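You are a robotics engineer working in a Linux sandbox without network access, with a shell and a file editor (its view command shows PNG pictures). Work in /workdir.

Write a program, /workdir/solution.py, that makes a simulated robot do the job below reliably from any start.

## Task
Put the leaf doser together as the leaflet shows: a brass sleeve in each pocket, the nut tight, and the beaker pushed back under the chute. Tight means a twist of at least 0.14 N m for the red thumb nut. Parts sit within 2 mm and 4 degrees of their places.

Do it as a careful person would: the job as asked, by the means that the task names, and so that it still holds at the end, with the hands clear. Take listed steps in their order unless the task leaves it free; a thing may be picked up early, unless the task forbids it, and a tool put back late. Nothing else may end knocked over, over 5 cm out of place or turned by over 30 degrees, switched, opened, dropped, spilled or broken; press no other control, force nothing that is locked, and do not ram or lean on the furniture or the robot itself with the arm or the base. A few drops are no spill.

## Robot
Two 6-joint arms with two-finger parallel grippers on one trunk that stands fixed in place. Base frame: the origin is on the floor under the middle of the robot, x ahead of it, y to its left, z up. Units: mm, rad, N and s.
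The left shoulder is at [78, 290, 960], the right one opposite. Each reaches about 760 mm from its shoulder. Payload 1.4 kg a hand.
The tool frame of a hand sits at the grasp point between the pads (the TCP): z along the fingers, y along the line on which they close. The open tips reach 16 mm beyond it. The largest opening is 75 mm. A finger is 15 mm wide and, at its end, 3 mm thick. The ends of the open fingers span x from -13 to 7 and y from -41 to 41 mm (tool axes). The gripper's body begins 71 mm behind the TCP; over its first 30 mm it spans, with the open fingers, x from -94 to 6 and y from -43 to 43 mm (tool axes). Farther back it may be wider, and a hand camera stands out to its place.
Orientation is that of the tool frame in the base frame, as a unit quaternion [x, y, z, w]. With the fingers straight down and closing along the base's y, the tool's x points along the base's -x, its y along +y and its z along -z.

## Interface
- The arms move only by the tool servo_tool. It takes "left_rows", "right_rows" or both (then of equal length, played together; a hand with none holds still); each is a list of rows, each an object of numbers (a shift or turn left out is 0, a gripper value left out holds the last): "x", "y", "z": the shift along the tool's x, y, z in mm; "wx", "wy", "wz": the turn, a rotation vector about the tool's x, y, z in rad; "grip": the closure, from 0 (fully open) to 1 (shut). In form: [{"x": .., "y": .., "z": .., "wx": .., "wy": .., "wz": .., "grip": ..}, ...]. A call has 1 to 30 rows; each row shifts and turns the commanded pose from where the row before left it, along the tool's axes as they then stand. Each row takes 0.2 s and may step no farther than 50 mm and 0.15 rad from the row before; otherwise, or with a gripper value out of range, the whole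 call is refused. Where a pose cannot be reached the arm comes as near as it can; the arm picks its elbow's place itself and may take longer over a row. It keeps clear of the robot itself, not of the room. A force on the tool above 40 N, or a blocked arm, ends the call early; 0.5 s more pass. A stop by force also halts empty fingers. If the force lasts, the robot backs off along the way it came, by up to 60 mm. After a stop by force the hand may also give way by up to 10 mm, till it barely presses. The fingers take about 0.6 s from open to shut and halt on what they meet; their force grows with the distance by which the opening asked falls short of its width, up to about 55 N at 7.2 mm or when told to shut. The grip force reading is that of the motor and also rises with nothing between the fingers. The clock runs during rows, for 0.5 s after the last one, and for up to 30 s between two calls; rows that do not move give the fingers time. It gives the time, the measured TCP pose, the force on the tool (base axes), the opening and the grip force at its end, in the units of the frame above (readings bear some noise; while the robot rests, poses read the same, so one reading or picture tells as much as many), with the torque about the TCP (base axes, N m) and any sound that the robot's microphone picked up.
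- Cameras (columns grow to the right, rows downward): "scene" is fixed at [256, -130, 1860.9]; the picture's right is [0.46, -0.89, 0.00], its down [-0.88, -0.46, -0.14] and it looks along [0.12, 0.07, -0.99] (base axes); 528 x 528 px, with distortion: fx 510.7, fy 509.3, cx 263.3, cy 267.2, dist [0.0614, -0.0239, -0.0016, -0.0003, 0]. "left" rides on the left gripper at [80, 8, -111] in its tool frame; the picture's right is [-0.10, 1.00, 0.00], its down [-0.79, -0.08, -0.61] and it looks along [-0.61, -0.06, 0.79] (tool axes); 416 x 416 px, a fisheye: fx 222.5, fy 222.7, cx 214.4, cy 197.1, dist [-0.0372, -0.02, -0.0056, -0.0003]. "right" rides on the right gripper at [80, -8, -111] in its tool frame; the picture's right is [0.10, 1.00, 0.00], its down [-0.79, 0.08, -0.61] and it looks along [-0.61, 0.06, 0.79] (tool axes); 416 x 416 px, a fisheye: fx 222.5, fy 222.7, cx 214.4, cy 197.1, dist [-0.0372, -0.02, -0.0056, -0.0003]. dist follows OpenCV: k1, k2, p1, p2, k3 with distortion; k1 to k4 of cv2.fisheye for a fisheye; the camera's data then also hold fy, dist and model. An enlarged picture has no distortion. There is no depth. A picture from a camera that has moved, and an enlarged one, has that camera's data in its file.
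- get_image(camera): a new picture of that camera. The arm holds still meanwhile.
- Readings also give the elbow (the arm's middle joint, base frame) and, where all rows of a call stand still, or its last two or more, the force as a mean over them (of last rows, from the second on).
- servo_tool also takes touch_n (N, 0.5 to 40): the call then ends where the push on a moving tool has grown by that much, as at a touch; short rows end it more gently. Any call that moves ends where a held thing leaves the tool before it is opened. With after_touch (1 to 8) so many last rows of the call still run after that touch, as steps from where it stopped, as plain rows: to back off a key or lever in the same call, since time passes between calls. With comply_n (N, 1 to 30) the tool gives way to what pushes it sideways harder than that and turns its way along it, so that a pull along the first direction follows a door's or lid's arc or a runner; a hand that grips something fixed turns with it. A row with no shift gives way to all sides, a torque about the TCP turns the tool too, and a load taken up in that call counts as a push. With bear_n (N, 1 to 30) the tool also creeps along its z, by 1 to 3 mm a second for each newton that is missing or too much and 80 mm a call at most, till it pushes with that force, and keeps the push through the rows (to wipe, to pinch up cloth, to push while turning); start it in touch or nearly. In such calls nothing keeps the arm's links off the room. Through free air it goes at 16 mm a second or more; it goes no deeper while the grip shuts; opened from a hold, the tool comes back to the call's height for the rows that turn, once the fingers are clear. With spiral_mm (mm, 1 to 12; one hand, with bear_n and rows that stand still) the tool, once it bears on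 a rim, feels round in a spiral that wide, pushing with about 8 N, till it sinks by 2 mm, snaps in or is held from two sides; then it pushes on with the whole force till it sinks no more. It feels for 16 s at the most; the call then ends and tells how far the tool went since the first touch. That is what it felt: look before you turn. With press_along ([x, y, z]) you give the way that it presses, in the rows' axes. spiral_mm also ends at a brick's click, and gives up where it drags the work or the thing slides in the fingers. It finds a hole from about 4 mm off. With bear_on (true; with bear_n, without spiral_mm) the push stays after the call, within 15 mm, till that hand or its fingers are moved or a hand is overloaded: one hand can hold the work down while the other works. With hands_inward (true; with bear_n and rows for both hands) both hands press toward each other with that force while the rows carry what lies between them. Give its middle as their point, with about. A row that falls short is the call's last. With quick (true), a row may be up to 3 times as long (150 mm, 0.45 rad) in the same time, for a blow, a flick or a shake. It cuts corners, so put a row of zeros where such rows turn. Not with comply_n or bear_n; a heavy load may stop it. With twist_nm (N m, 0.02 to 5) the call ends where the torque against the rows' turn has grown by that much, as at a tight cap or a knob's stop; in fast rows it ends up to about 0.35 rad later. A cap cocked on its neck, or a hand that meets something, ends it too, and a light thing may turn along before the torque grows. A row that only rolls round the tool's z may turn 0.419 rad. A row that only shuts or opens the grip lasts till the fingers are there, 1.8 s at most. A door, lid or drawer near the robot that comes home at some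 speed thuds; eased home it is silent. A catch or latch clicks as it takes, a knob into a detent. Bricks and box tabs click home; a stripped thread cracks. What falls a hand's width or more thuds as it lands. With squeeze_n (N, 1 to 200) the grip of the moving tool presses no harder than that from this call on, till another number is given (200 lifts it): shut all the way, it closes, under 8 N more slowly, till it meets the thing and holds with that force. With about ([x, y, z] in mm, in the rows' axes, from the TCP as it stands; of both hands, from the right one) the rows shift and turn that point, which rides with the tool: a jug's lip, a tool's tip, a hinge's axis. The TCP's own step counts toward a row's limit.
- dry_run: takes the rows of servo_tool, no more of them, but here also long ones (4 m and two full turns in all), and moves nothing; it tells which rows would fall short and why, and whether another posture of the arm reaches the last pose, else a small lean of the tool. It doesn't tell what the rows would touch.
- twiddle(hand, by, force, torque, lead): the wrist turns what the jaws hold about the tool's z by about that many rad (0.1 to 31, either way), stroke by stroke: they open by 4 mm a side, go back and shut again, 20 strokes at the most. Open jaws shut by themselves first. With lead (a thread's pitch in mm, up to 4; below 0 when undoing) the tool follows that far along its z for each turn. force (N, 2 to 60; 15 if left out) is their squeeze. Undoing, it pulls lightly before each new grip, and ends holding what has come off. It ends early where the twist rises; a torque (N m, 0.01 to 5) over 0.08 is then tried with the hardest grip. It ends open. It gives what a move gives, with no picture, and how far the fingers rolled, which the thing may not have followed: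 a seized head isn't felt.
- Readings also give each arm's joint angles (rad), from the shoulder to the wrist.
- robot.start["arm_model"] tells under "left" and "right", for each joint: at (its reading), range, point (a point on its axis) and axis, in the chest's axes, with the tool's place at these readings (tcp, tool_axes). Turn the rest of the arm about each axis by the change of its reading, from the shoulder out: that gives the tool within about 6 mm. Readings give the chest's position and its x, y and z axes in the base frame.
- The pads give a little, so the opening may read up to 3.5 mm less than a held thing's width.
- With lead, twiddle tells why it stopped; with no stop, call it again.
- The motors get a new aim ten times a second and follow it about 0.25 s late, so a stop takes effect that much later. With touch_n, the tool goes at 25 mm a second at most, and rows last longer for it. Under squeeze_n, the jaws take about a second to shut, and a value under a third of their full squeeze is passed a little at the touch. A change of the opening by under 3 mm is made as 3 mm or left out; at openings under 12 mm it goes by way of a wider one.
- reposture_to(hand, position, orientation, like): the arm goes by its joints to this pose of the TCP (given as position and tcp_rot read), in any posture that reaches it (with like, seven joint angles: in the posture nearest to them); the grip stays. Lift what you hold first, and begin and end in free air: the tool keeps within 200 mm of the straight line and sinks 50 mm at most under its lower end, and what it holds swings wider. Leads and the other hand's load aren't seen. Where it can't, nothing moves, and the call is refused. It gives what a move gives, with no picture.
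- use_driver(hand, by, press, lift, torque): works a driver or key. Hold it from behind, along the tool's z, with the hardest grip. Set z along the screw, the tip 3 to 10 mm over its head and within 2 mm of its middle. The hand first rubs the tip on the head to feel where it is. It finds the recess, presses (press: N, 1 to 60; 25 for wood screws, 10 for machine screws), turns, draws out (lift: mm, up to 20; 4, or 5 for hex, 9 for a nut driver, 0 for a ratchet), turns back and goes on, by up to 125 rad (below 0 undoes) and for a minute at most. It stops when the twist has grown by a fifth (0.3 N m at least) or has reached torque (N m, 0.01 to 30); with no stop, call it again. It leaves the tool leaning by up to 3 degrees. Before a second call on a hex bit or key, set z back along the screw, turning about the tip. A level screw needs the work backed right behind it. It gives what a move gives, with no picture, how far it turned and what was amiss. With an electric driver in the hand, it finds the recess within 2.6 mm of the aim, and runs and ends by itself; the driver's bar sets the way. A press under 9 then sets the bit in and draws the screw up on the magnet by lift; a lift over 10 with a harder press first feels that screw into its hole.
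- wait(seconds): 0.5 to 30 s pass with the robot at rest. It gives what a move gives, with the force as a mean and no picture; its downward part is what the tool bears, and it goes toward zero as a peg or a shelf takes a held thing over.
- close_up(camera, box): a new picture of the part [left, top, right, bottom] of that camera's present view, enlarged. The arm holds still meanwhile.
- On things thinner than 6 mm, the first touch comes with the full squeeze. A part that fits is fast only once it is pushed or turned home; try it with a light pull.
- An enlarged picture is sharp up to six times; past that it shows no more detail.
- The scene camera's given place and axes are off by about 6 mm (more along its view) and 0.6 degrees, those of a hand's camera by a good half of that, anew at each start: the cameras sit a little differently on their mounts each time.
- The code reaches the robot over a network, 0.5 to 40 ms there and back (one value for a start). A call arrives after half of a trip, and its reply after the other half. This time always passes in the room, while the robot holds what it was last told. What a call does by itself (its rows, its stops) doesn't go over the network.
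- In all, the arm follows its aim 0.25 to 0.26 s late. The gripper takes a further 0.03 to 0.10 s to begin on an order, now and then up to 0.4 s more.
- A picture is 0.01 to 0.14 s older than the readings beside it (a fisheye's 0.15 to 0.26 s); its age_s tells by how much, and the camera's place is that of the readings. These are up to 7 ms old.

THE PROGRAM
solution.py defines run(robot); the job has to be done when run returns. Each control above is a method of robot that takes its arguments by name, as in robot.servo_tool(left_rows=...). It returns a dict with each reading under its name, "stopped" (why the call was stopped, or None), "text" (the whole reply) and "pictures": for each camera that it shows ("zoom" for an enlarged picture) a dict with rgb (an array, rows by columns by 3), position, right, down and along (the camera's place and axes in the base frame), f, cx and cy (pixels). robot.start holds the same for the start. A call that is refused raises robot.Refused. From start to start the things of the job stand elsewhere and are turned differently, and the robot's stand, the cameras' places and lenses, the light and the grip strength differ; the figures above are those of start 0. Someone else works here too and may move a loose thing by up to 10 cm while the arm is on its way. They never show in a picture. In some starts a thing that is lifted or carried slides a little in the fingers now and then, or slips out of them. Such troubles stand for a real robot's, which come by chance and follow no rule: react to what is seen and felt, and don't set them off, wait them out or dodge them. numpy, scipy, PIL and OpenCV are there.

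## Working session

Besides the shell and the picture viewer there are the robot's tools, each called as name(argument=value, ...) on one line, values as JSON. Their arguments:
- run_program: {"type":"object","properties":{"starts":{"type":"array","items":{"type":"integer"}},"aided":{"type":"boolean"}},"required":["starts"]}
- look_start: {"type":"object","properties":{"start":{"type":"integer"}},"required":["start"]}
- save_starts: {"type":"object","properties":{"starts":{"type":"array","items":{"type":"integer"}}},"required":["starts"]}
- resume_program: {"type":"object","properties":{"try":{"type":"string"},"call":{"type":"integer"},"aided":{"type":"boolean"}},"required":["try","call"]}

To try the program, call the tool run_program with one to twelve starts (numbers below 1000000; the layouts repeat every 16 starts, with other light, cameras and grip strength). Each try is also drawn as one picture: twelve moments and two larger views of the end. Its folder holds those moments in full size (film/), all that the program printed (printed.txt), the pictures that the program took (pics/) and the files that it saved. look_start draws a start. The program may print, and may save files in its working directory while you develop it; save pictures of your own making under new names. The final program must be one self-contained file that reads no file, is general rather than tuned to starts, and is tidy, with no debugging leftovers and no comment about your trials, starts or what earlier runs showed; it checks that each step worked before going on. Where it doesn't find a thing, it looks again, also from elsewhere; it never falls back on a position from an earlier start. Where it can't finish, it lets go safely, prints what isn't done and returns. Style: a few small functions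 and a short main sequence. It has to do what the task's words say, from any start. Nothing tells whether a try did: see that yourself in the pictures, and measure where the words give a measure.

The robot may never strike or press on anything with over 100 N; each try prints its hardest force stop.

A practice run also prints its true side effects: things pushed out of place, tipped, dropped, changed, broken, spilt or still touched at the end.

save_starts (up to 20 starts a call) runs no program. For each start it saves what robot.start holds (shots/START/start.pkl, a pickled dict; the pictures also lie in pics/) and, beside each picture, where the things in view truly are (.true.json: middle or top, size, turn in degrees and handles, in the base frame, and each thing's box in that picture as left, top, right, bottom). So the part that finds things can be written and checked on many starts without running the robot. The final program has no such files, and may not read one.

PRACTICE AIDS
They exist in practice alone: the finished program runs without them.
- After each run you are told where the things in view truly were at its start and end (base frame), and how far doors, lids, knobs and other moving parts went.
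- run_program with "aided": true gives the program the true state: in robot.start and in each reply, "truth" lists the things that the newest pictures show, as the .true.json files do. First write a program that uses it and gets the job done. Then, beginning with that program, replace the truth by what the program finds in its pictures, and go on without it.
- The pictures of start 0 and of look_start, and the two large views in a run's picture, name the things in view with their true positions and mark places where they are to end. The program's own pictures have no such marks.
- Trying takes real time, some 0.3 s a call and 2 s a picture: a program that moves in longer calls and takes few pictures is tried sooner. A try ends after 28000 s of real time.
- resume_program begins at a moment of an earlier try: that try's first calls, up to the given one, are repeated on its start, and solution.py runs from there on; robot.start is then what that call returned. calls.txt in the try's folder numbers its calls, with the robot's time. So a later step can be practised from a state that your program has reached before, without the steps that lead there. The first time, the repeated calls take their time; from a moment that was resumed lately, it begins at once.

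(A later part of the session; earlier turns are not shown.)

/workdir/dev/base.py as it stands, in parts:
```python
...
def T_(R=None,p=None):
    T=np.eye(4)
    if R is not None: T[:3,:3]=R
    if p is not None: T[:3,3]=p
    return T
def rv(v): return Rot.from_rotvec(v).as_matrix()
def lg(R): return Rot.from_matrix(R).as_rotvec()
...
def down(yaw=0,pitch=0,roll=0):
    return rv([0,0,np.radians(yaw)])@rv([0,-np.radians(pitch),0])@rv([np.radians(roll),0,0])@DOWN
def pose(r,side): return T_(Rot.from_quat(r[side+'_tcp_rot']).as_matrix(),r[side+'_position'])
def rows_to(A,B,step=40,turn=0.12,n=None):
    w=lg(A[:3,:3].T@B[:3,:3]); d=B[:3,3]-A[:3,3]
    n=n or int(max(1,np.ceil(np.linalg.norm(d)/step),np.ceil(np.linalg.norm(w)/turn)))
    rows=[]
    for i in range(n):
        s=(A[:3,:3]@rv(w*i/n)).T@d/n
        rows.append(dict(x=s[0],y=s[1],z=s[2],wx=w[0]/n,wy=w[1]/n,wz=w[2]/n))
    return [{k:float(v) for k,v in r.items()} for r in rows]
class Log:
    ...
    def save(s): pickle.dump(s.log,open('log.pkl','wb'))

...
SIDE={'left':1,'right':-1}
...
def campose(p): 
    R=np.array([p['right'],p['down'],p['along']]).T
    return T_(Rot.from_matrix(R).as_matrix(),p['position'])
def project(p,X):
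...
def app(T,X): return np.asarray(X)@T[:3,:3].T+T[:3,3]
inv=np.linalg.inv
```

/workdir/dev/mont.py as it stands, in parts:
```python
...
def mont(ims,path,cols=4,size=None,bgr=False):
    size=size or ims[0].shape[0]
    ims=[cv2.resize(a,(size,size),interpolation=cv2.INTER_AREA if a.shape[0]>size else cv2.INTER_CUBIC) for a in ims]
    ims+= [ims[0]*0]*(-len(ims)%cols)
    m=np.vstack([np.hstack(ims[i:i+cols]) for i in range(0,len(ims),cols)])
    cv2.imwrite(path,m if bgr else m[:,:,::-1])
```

View /workdir/pics/a.png

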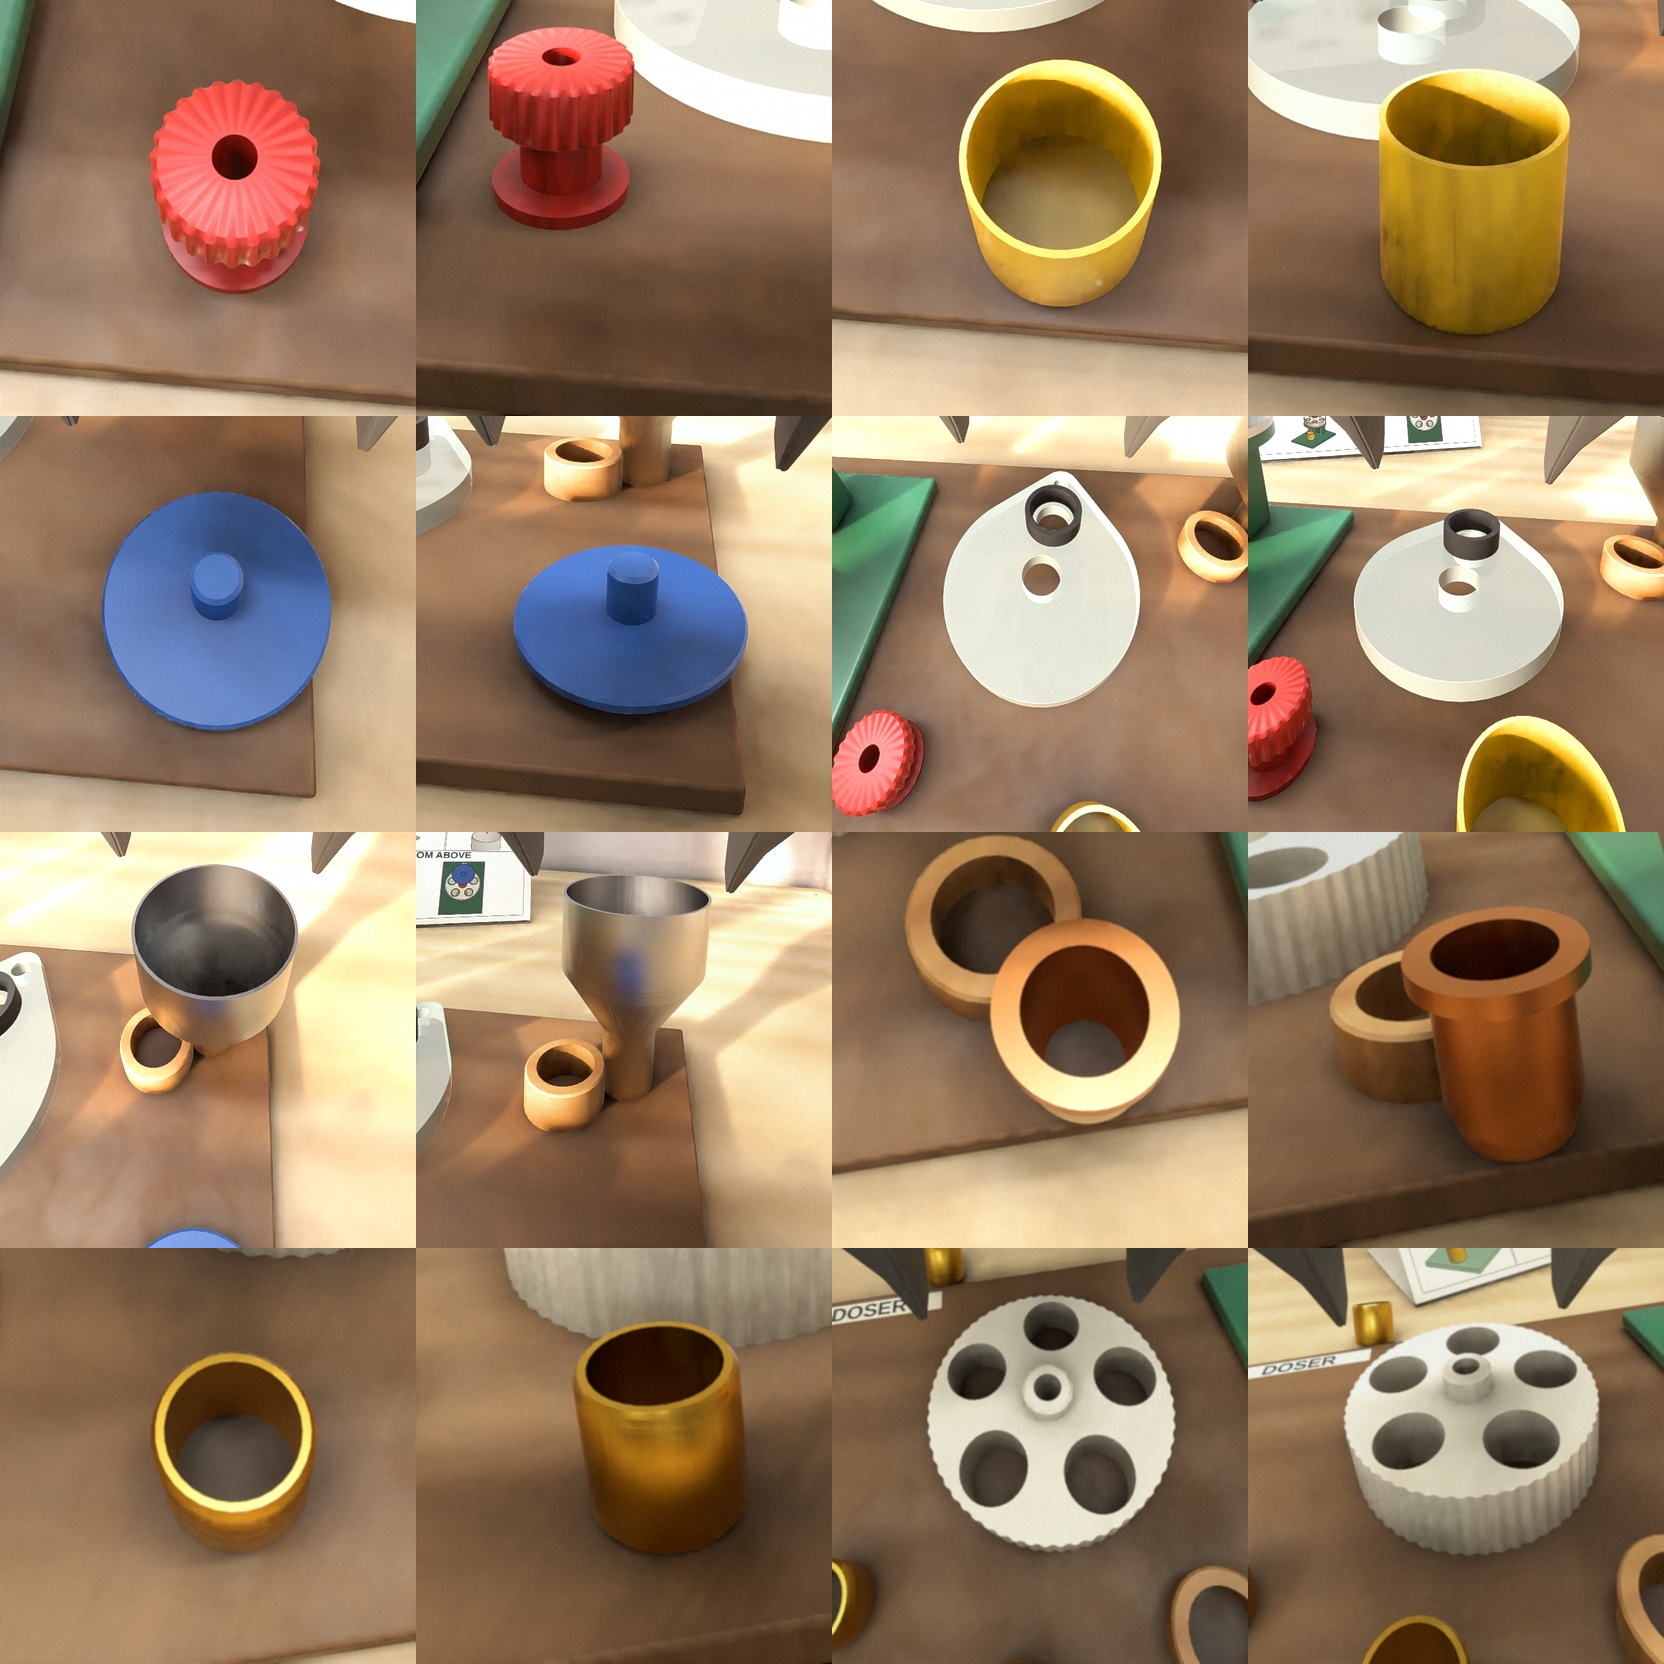

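View /workdir/pics/b.png

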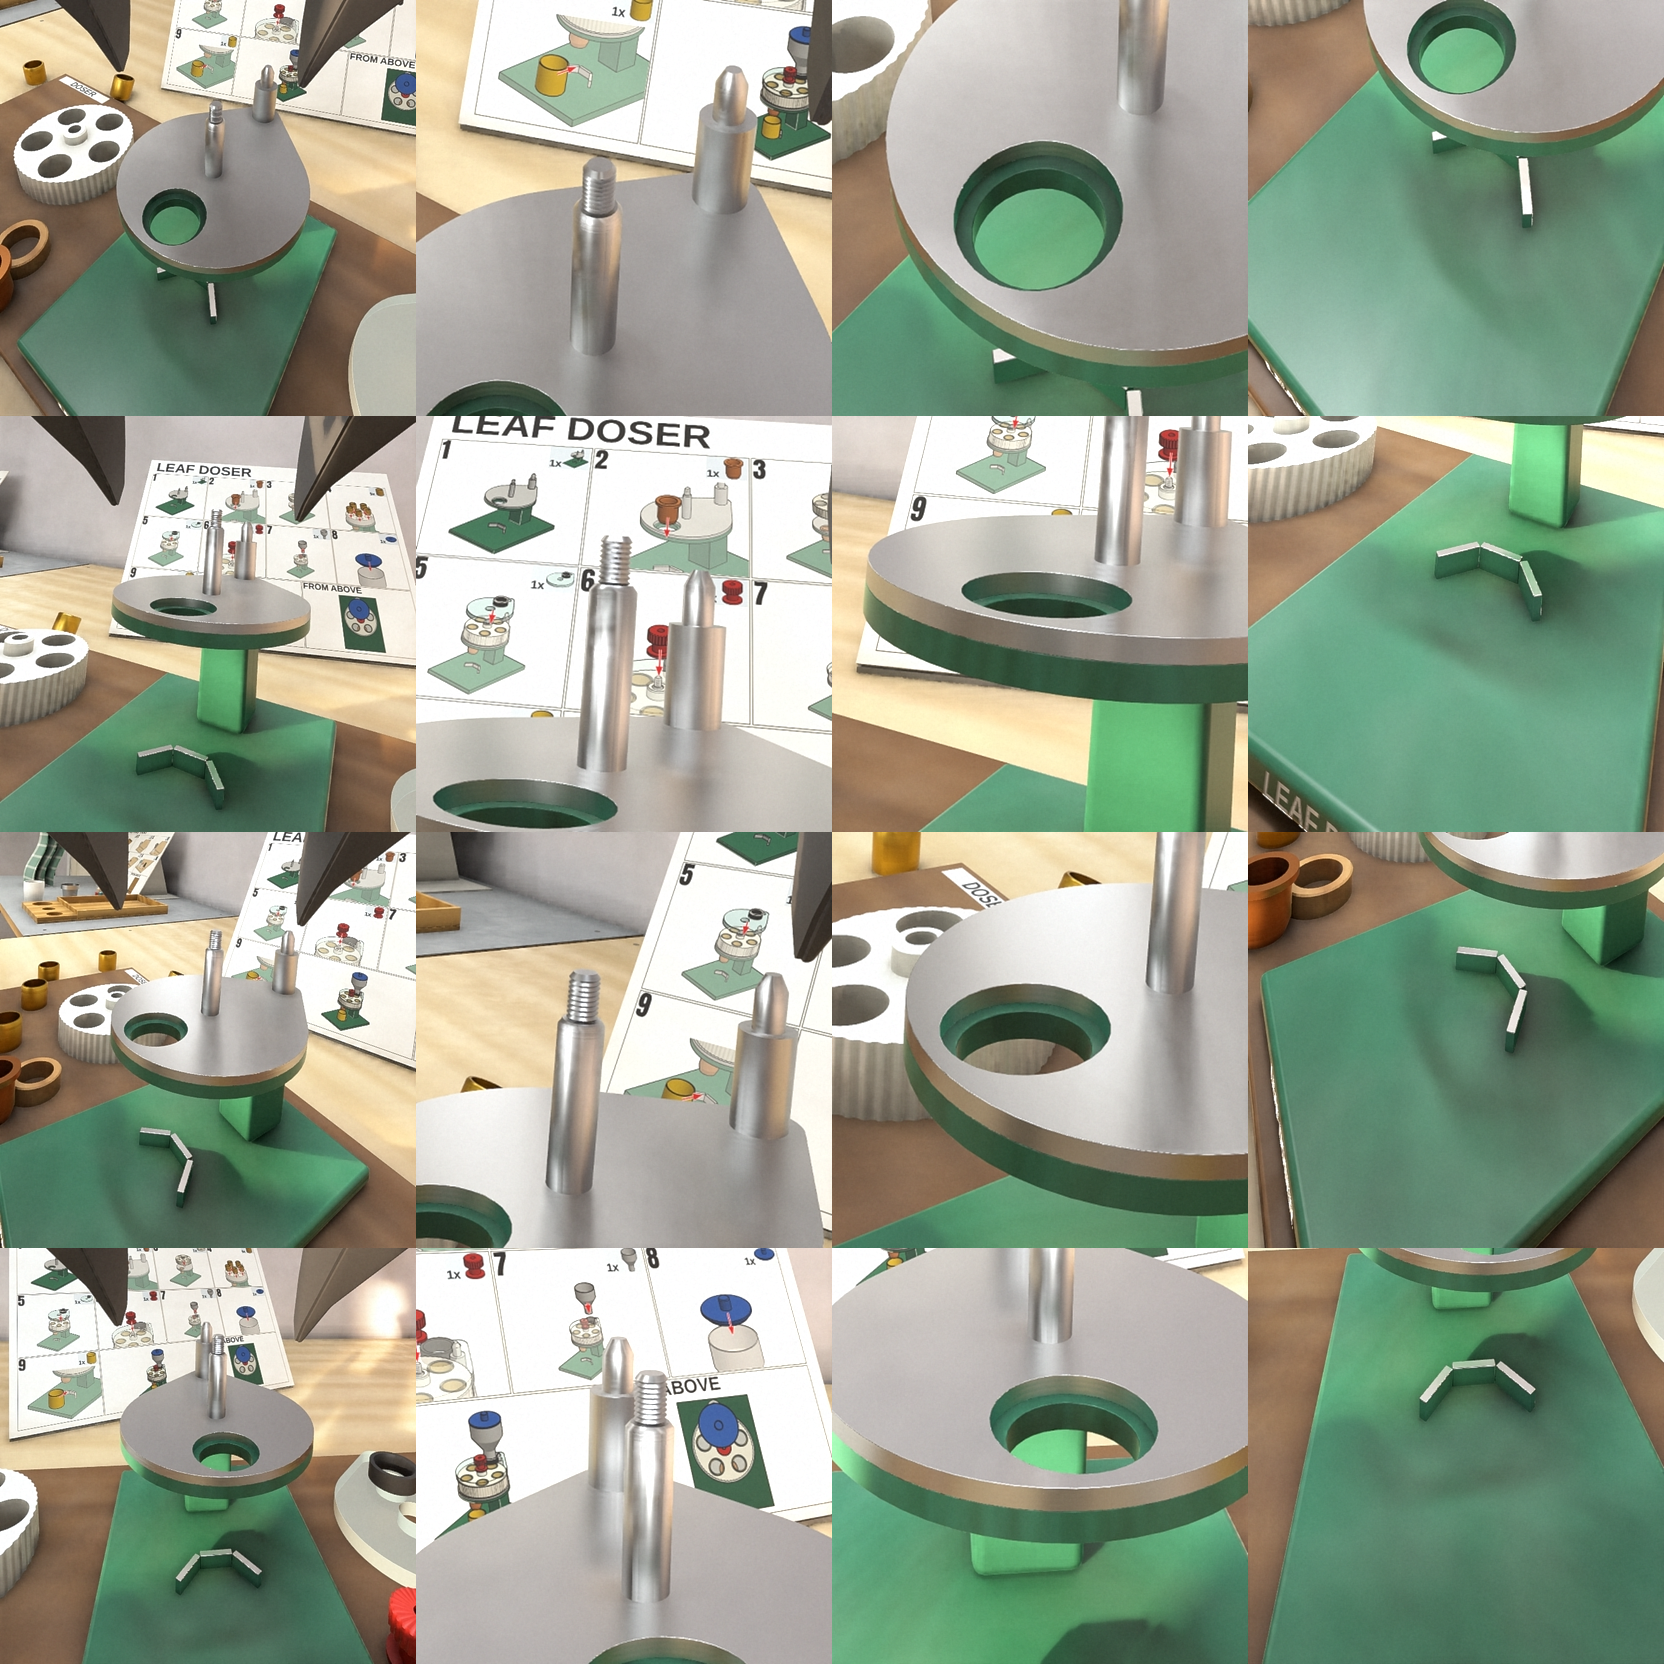

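```bash
cd /workdir; cat > dev/vis.py <<'E'
from base import *
from scipy.spatial import ConvexHull

class Shape:
    """A rigid thing made of turned surfaces and convex blocks, with the edges that show in a picture."""
    def __init__(s, step=1.5):
        s.step=step; s.cones=[]; s.holes=[]; s.blocks=[]; s.P=np.zeros((0,3)); s.D=np.zeros((0,3)); s.tag=[]; s.stags=[]
    def curve(s,P,D,tag=None):
        s.P=np.vstack([s.P,P]); s.D=np.vstack([s.D,D]); s.tag+= [tag]*len(P); return s
    def ring(s,r,z,at=(0,0),span=(0,2*np.pi),tag=None):
        n=int(r*(span[1]-span[0])/s.step)+6
        a=span[0]+(np.arange(n)+.5)/n*(span[1]-span[0]); c,si=np.cos(a),np.sin(a)
        return s.curve(np.c_[at[0]+r*c,at[1]+r*si,0*a+z],np.c_[-si,c,0*a],tag or ('r',round(r,1),round(z,1)))
    def line(s,a,b,tag=None):
        a,b=np.array(a,float),np.array(b,float); L=np.linalg.norm(b-a); n=int(L/s.step)+1
        return s.curve(a+np.outer((np.arange(n)+.5)/n,b-a),np.tile((b-a)/L,(n,1)),tag or ('l',)+tuple(np.round((a+b)/2).tolist()))
    def lathe(s,profile,at=(0,0),skip=()):
        for (r0,z0),(r1,z1) in zip(profile,profile[1:]): s.cones.append((*at,r0,z0,r1,z1))
        for i,(r,z) in enumerate(profile):
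            if r>0 and i not in skip and (r,z) not in profile[:i]: s.ring(r,z,at)
        return s
    def block(s,pts):
        s.blocks.append(np.unique(np.round(ConvexHull(pts).equations,6),axis=0)); return s
    def prism(s,poly,z0,z1,levels=None):
        s.block([(*p,z) for p in poly for z in (z0,z1)])
        for a,b in zip(poly,poly[1:]+poly[:1]):
            for z in (z0,z1) if levels is None else levels: s.line((*a,z),(*b,z))
            if levels is None: s.line((*a,z0),(*a,z1))
        return s
    def edges(s,eye):
        P,D,tag=[s.P],[s.D],list(s.tag)
        for x,y,r0,z0,r1,z1 in s.cones:
            if abs(z1-z0)<1.4: continue
            c=(r0+(r1-r0)/(z1-z0)*(eye[2]-z0))/max(np.hypot(eye[0]-x,eye[1]-y),1e-6)
            if abs(c)>=1: continue
            n=int(abs(z1-z0)/s.step)+1; t=(np.arange(n)+.5)/n
            for a in np.arctan2(eye[1]-y,eye[0]-x)+np.arccos(c)*np.array([1,-1]):
                d=np.array([(r1-r0)*np.cos(a),(r1-r0)*np.sin(a),z1-z0])
                P.append([x+r0*np.cos(a),y+r0*np.sin(a),z0]+np.outer(t,d)); D.append(np.tile(d/np.linalg.norm(d),(n,1)))
                tag+=[('s',round(r0,1),round(z0,1),round(r1,1),round(z1,1))]*n
        s.tags=tag
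        return np.vstack(P),np.vstack(D)
    def hides(s,P,eye,near=0.3):
        V=eye-P; V=V/np.linalg.norm(V,axis=1)[:,None]; hit=np.zeros(len(P),bool)
        with np.errstate(all='ignore'):
            for x,y,r0,z0,r1,z1 in s.cones:
                px,py=P[:,0]-x,P[:,1]-y
                if z0==z1:
                    t=(z0-P[:,2])/V[:,2]; X,Y=px+t*V[:,0],py+t*V[:,1]; r=np.hypot(X,Y)
                    on=(t>near)&(r>min(r0,r1))&(r<max(r0,r1))
                    for hx,hy,hr in s.holes: on&=np.hypot(X+x-hx,Y+y-hy)>hr
                    hit|=on; continue
                k=(r1-r0)/(z1-z0); r=r0+k*(P[:,2]-z0); w=k*V[:,2]
                a=V[:,0]**2+V[:,1]**2-w*w; b=px*V[:,0]+py*V[:,1]-r*w; root=np.sqrt(b*b-a*(px*px+py*py-r*r))
                for t in ((root-b)/a,(-root-b)/a):
                    z=P[:,2]+t*V[:,2]; hit|=(t>near)&(z>min(z0,z1))&(z<max(z0,z1))
            for E in s.blocks:
                rate=V@E[:,:3].T; t=-(P@E[:,:3].T+E[:,3])/np.where(rate==0,1e-9,rate)
                hit|=np.where(rate>=0,t,1e9).min(1)>np.maximum(np.where(rate<0,t,0).max(1),0)+near
        return hit

class View:
    def __init__(s,pic,blur=1.0):
        s.p=pic; s.T=campose(pic); im=np.sqrt(pic['rgb'].astype(np.float32)/255+0.02)
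        im=cv2.GaussianBlur(im,(0,0),blur); s.h,s.w=im.shape[:2]
        y=im.mean(2); c=np.dstack([y,1.5*(im[...,0]-im[...,1]),1.2*((im[...,0]+im[...,1])/2-im[...,2])])
        s.gx=cv2.Sobel(c,cv2.CV_32F,1,0,scale=blur/8); s.gy=cv2.Sobel(c,cv2.CV_32F,0,1,scale=blur/8); s._maps={}
    def across(s,u,n,d):
        m=(u[:,None]+n[:,None]*d[None,:,None]).astype(np.float32)
        gx,gy=(cv2.remap(g,m[...,0],m[...,1],cv2.INTER_LINEAR) for g in (s.gx,s.gy))
        nx,ny=n[:,0,None,None],n[:,1,None,None]
        return np.linalg.norm(gx*nx+gy*ny,axis=2),np.linalg.norm(gx*ny-gy*nx,axis=2)
    def maps(s,cell):
        if cell not in s._maps:
            out=[]
            for a in np.arange(12)*np.pi/12:
                c,si=np.float32(np.cos(a)),np.float32(np.sin(a))
                g=np.linalg.norm(s.gx*c+s.gy*si,axis=2)-2*np.linalg.norm(s.gx*si-s.gy*c,axis=2)
                g=np.maximum(g-0.002,0); g=g/(g+0.008)
                g=cv2.dilate(g,np.ones((cell+1|1,cell+1|1),np.uint8))
                out.append(cv2.GaussianBlur(g,(0,0),cell*0.6)[::cell,::cell])
            out=np.array(out); s._maps[cell]=out-0.7*cv2.GaussianBlur(out.mean(0),(0,0),3)
        return s._maps[cell]

def visible(shape,C,view,others=(),most=700):
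    """Edge samples of the shape (pose C in the camera) that the view can show."""
    eye=inv(C)[:3,3]; P,D=shape.edges(eye); X=app(C,P); u=project(view.p,X)
    k=np.flatnonzero((X[:,2]>15)&(u>3).all(1)&(u[:,0]<view.w-4)&(u[:,1]<view.h-4))
    k=k[::len(k)//(2*most)+1]
    k=k[~shape.hides(P[k],eye)]
    for o,Co in others:
        I=inv(Co); k=k[~o.hides(app(I,X[k]),I[:3,3])]
    view.tags=[shape.tags[i] for i in k]
    return P[k],D[k]
def image_edges(P,D,C,view):
    u=project(view.p,app(C,P)); t=project(view.p,app(C,P+0.1*D))-u
    return u,np.c_[-t[:,1],t[:,0]]/(np.linalg.norm(t,axis=1)[:,None]+1e-9)
def slide(shape,C,view,reach_px,others=(),cell=3):
    P,D=visible(shape,C,view,others,250); u,n=image_edges(P,D,C,view)
    if len(u)<10: return 0,C
    w=int(reach_px/cell)+1; M=np.pad(view.maps(cell),((0,0),(w+1,w+1),(w+1,w+1)))
    o=np.round(np.arctan2(n[:,1],n[:,0])/np.pi*12).astype(int)%12; j=np.round(u/cell).astype(int)+1
    S=sum(M[k,y:y+2*w+1,x:x+2*w+1] for k,(x,y) in zip(o,j))/len(u)
    y,x=np.unravel_index(S.argmax(),S.shape)
    X=app(C,P).mean(0); A=(project(view.p,X+np.eye(3))-project(view.p,X)).T
    Y=X+np.linalg.pinv(A)@((np.array([x,y])-w)*cell); w=np.cross(X,Y)/np.linalg.norm(X)/np.linalg.norm(Y)
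    return S.max(),T_(rv(w))@C
def match(view,u,n,sigma):
    d=np.arange(-3*sigma-1.5,3*sigma+1.6,0.5); g,h=view.across(u,n,d)
    a,b,c=g[:,:-2],g[:,1:-1],g[:,2:]; s=np.maximum(b-1.5*h[:,1:-1]-0.002,0)
    return d[1:-1]+0.25*(a-c)/np.minimum(a-2*b+c,-1e-9)*((b>a)&(b>=c)),s/(s+0.01)*((b>a)&(b>=c))
def step_(T,x): return T@T_(rv(x[3:]),x[:3])
def fit(shape,T,views,prior=None,info=None,others=(),sigmas=(4,3,2,1.3,0.9,0.9)):
    """Refines the pose T; views are (view, camera pose) pairs in the frame of T."""
    prior=T if prior is None else prior
    info=np.diag(1/np.array([20,20,20,.1,.1,.1])**2) if info is None else info
    for sigma in sigmas:
        sets=[]
        for v,K in views:
            I=inv(K); C=I@T; P,D=visible(shape,C,v,[(o,I@To) for o,To in others])
            if len(P)<5: continue
            u,n=image_edges(P,D,C,v)
            J=np.stack([((project(v.p,app(step_(C,e),P))-u)*n).sum(1)/1e-4 for e in np.eye(6)*1e-4],1)
            sets.append((J,*match(v,u,n,sigma)))
        if not sets: return T,info,0
        J,d,w=(np.vstack(a) for a in zip(*sets)); E=inv(prior)@T; e=np.r_[E[:3,3],lg(E[:3,:3])]; x=np.zeros(6)
        for _ in range(6):
            p=w*np.exp(-0.5*((d-(J@x)[:,None])/sigma)**2); tot=p.sum(1); W=tot/(tot+0.15)/(6*max(sigma,1)**2)*np.minimum(1,0.3+tot)
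            H=J.T@(J*W[:,None]); x=np.linalg.solve(H+info,J.T@(W*(p*d).sum(1)/(tot+1e-9))-info@e)
        T=step_(T,x)
    return T,H,float(np.mean(p.max(1)))
def draw(shape,C,view,im=None,scale=2,col=(0,255,0),others=()):
    if im is None: im=cv2.resize(view.p['rgb'],None,fx=scale,fy=scale,interpolation=cv2.INTER_CUBIC)
    P,D=visible(shape,C,view,others,3000)
    for x,y in (project(view.p,app(C,P))+.5)*scale-.5: cv2.circle(im,(int(x*16),int(y*16)),12,col,-1,cv2.LINE_AA,4)
    return im
E
cat > solution.py <<'E'
import sys; sys.path.insert(0,'/workdir/dev')
from base import *
def run(robot):
    robot=Log(robot)
    cmd={s:pose(robot.start,s) for s in SIDE}
    for s in SIDE:
        T=T_(down(50*SIDE[s],10),[220,560*SIDE[s],980]); robot.servo_tool(**{s+'_rows':rows_to(cmd[s],T)})
    r=robot.get_image(camera='scene'); p=r['pictures']['scene']; C=inv(campose(p))
    print(r.keys())
    for t in r['truth']:
        if 'board' in t['name'] or 'leaflet' in t['name']: continue
        u=project(p,app(C,t['centre']))[0]; h=max(44,max(t['size'])*.6*p['f']/1000)
        robot.close_up(camera='scene',box=[int(max(0,u[0]-h)),int(max(0,u[1]-h)),int(min(527,u[0]+h)),int(min(527,u[1]+h))])
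        robot.log[-1][1]['thing']=t
    robot.save()
E
```

```text
(no output)
```

run_program(starts=[0,8,6], aided=true)

```text
start 0: the program ran to its end; ended at 6 s after 15 calls; force stops 0; side effects: none; picture: runs/006_start0/film.png
truly, at the start (base frame, mm): copper chute middle [358.0, 109.0, 759.0], turned 41.0 degrees; dosing wheel middle [484.0, 178.0, 761.0], turned -101.0 degrees; brass dosing sleeve middle [378.0, 206.0, 755.0], turned -168.0 degrees; brass dosing sleeve middle [419.0, 281.0, 755.0], turned 20.0 degrees; brass dosing sleeve middle [553.0, 381.0, 745.0], turned -97.0 degrees; brass dosing sleeve middle [455.0, 366.0, 745.0], turned -5.0 degrees; brass dosing sleeve middle [603.0, 239.0, 749.0], turned 157.0 degrees; wheel cover middle [497.0, -182.0, 754.0], turned -98.0 degrees; steel hopper middle [530.0, -333.0, 797.0], turned -66.0 degrees; hopper lid middle [400.0, -335.0, 754.0], turned -176.0 degrees; catch beaker middle [371.0, -210.0, 761.0], turned -90.0 degrees; red thumb nut middle [375.0, -135.0, 756.0], turned -90.0 degrees; doser stand middle [455.0, -10.0, 824.0], turned -90.0 degrees; doser board middle [465.0, -10.0, 745.0], turned -90.0 degrees
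truly, at the end (base frame, mm): copper chute middle [358.0, 109.0, 759.0], turned 41.0 degrees; dosing wheel middle [484.0, 178.0, 761.0], turned -101.0 degrees; brass dosing sleeve middle [378.0, 206.0, 755.0], turned -168.0 degrees; brass dosing sleeve middle [419.0, 281.0, 755.0], turned 20.0 degrees; brass dosing sleeve middle [553.0, 381.0, 745.0], turned -97.0 degrees; brass dosing sleeve middle [455.0, 366.0, 745.0], turned -5.0 degrees; brass dosing sleeve middle [603.0, 239.0, 749.0], turned 157.0 degrees; wheel cover middle [497.0, -182.0, 754.0], turned -98.0 degrees; steel hopper middle [530.0, -333.0, 797.0], turned -66.0 degrees; hopper lid middle [400.0, -335.0, 754.0], turned -176.0 degrees; catch beaker middle [371.0, -210.0, 761.0], turned -90.0 degrees; red thumb nut middle [375.0, -135.0, 756.0], turned -90.0 degrees
dict_keys(['stopped', 'text', 'taken', 'truth', 'pictures'])

start 8: the program ran to its end; ended at 6 s after 15 calls; force stops 0; side effects: none; picture: runs/006_start8/film.png
truly, at the start (base frame, mm): copper chute middle [352.0, 77.0, 759.0], turned -1.0 degrees; dosing wheel middle [529.0, 111.0, 761.0], turned 78.0 degrees; brass dosing sleeve middle [311.0, 136.0, 744.0], turned -92.0 degrees; brass dosing sleeve middle [464.0, 241.0, 755.0], turned -150.0 degrees; brass dosing sleeve middle [393.0, 359.0, 745.0], turned 158.0 degrees; brass dosing sleeve middle [428.0, 329.0, 745.0], turned -2.0 degrees; brass dosing sleeve middle [506.0, 336.0, 745.0], turned -46.0 degrees; wheel cover middle [540.0, -251.0, 754.0], turned 156.0 degrees; steel hopper middle [518.0, -415.0, 797.0], turned 166.0 degrees; hopper lid middle [341.0, -407.0, 754.0], turned 64.0 degrees; catch beaker middle [371.0, -260.0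, 761.0], turned -90.0 degrees; red thumb nut middle [380.0, -194.0, 756.0], turned -128.0 degrees; doser stand middle [455.0, -60.0, 824.0], turned -90.0 degrees; doser board middle [465.0, -60.0, 745.0], turned -90.0 degrees
truly, at the end (base frame, mm): copper chute middle [352.0, 77.0, 759.0], turned -1.0 degrees; dosing wheel middle [529.0, 111.0, 761.0], turned 78.0 degrees; brass dosing sleeve middle [311.0, 136.0, 744.0], turned -92.0 degrees; brass dosing sleeve middle [464.0, 241.0, 755.0], turned -150.0 degrees; brass dosing sleeve middle [393.0, 359.0, 745.0], turned 158.0 degrees; brass dosing sleeve middle [428.0, 329.0, 745.0], turned -2.0 degrees; brass dosing sleeve middle [506.0, 336.0, 745.0], turned -46.0 degrees; wheel cover middle [540.0, -251.0, 754.0], turned 156.0 degrees; steel hopper middle [518.0, -415.0, 797.0], turned 166.0 degrees; hopper lid middle [341.0, -407.0, 754.0], turned 64.0 degrees; catch beaker middle [371.0, -260.0, 761.0], turned -90.0 degrees; red thumb nut middle [380.0, -194.0, 756.0], turned -128.0 degrees
dict_keys(['stopped', 'text', 'taken', 'truth', 'pictures'])

start 6: the program ran to its end; ended at 6 s after 15 calls; force stops 0; side effects: none; picture: runs/006_start6/film.png
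truly, at the start (base frame, mm): copper chute middle [440.0, 175.0, 759.0], turned -90.0 degrees; dosing wheel middle [625.0, 200.0, 761.0], turned -170.0 degrees; brass dosing sleeve middle [515.0, 204.0, 755.0], turned -55.0 degrees; brass dosing sleeve middle [481.0, 295.0, 755.0], turned 135.0 degrees; brass dosing sleeve middle [548.0, 434.0, 745.0], turned -71.0 degrees; brass dosing sleeve middle [436.0, 460.0, 745.0], turned 6.0 degrees; brass dosing sleeve middle [603.0, 346.0, 755.0], turned 3.0 degrees; wheel cover middle [547.0, -132.0, 754.0], turned -98.0 degrees; steel hopper middle [572.0, -286.0, 797.0], turned 70.0 degrees; hopper lid middle [431.0, -315.0, 754.0], turned 62.0 degrees; catch beaker middle [383.0, -156.0, 758.0], turned 143.0 degrees; red thumb nut middle [355.0, -77.0, 745.0], turned 87.0 degrees; doser stand middle [504.0, 40.0, 824.0], turned -90.0 degrees; doser board middle [515.0, 40.0, 745.0], turned -90.0 degrees
truly, at the end (base frame, mm): copper chute middle [440.0, 175.0, 759.0], turned -90.0 degrees; dosing wheel middle [625.0, 200.0, 761.0], turned -170.0 degrees; brass dosing sleeve middle [515.0, 204.0, 755.0], turned -55.0 degrees; brass dosing sleeve middle [481.0, 295.0, 755.0], turned 135.0 degrees; brass dosing sleeve middle [548.0, 434.0, 745.0], turned -71.0 degrees; brass dosing sleeve middle [436.0, 460.0, 745.0], turned 6.0 degrees; brass dosing sleeve middle [603.0, 346.0, 755.0], turned 3.0 degrees; wheel cover middle [547.0, -132.0, 754.0], turned -98.0 degrees; steel hopper middle [572.0, -286.0, 797.0], turned 70.0 degrees; hopper lid middle [431.0, -315.0, 754.0], turned 62.0 degrees; catch beaker middle [383.0, -156.0, 758.0], turned 143.0 degrees; red thumb nut middle [355.0, -77.0, 745.0], turned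 87.0 degrees
dict_keys(['stopped', 'text', 'taken', 'truth', 'pictures'])
```

```bash
cd /workdir; ls -l --time-style=full-iso runs/006*/log.pkl; python3 -c "
import sys; sys.path.insert(0,'dev')
from base import *; from mont import *
Z=[]
for s,names in ((8,['sleeve','hopper','nut','cover','stand','chute']),(6,['nut','beaker'])):
  L=pickle.load(open(f'runs/006_start{s}/log.pkl','rb'))
  for n,k,r in L:
    if n=='close_up' and any(x in k['thing']['name'] for x in names) and not ('sleeve' in k['thing']['name'] and k['thing']['tilt']==0): Z.append(r['pictures']['zoom']['rgb']); print(k['thing']['name'],r['pictures']['zoom']['f'])
mont(Z[:12],'pics/a.png',4,440)
"
```

```text
-rw-r--r-- 1 agent agent 12794314 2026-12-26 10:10:33.512914125 +0000 runs/006_start0/log.pkl
-rw-r--r-- 1 agent agent 12794268 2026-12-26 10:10:34.344914087 +0000 runs/006_start6/log.pkl
-rw-r--r-- 1 agent agent 12794235 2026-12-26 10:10:37.896913928 +0000 runs/006_start8/log.pkl
copper chute 4224.6
brass dosing sleeve 4232.4
brass dosing sleeve 4244.1
wheel cover 2959.4
steel hopper 3857.6
hopper lid 4240.2
red thumb nut 4228.4
catch beaker 2877.8
red thumb nut 2869.8
```

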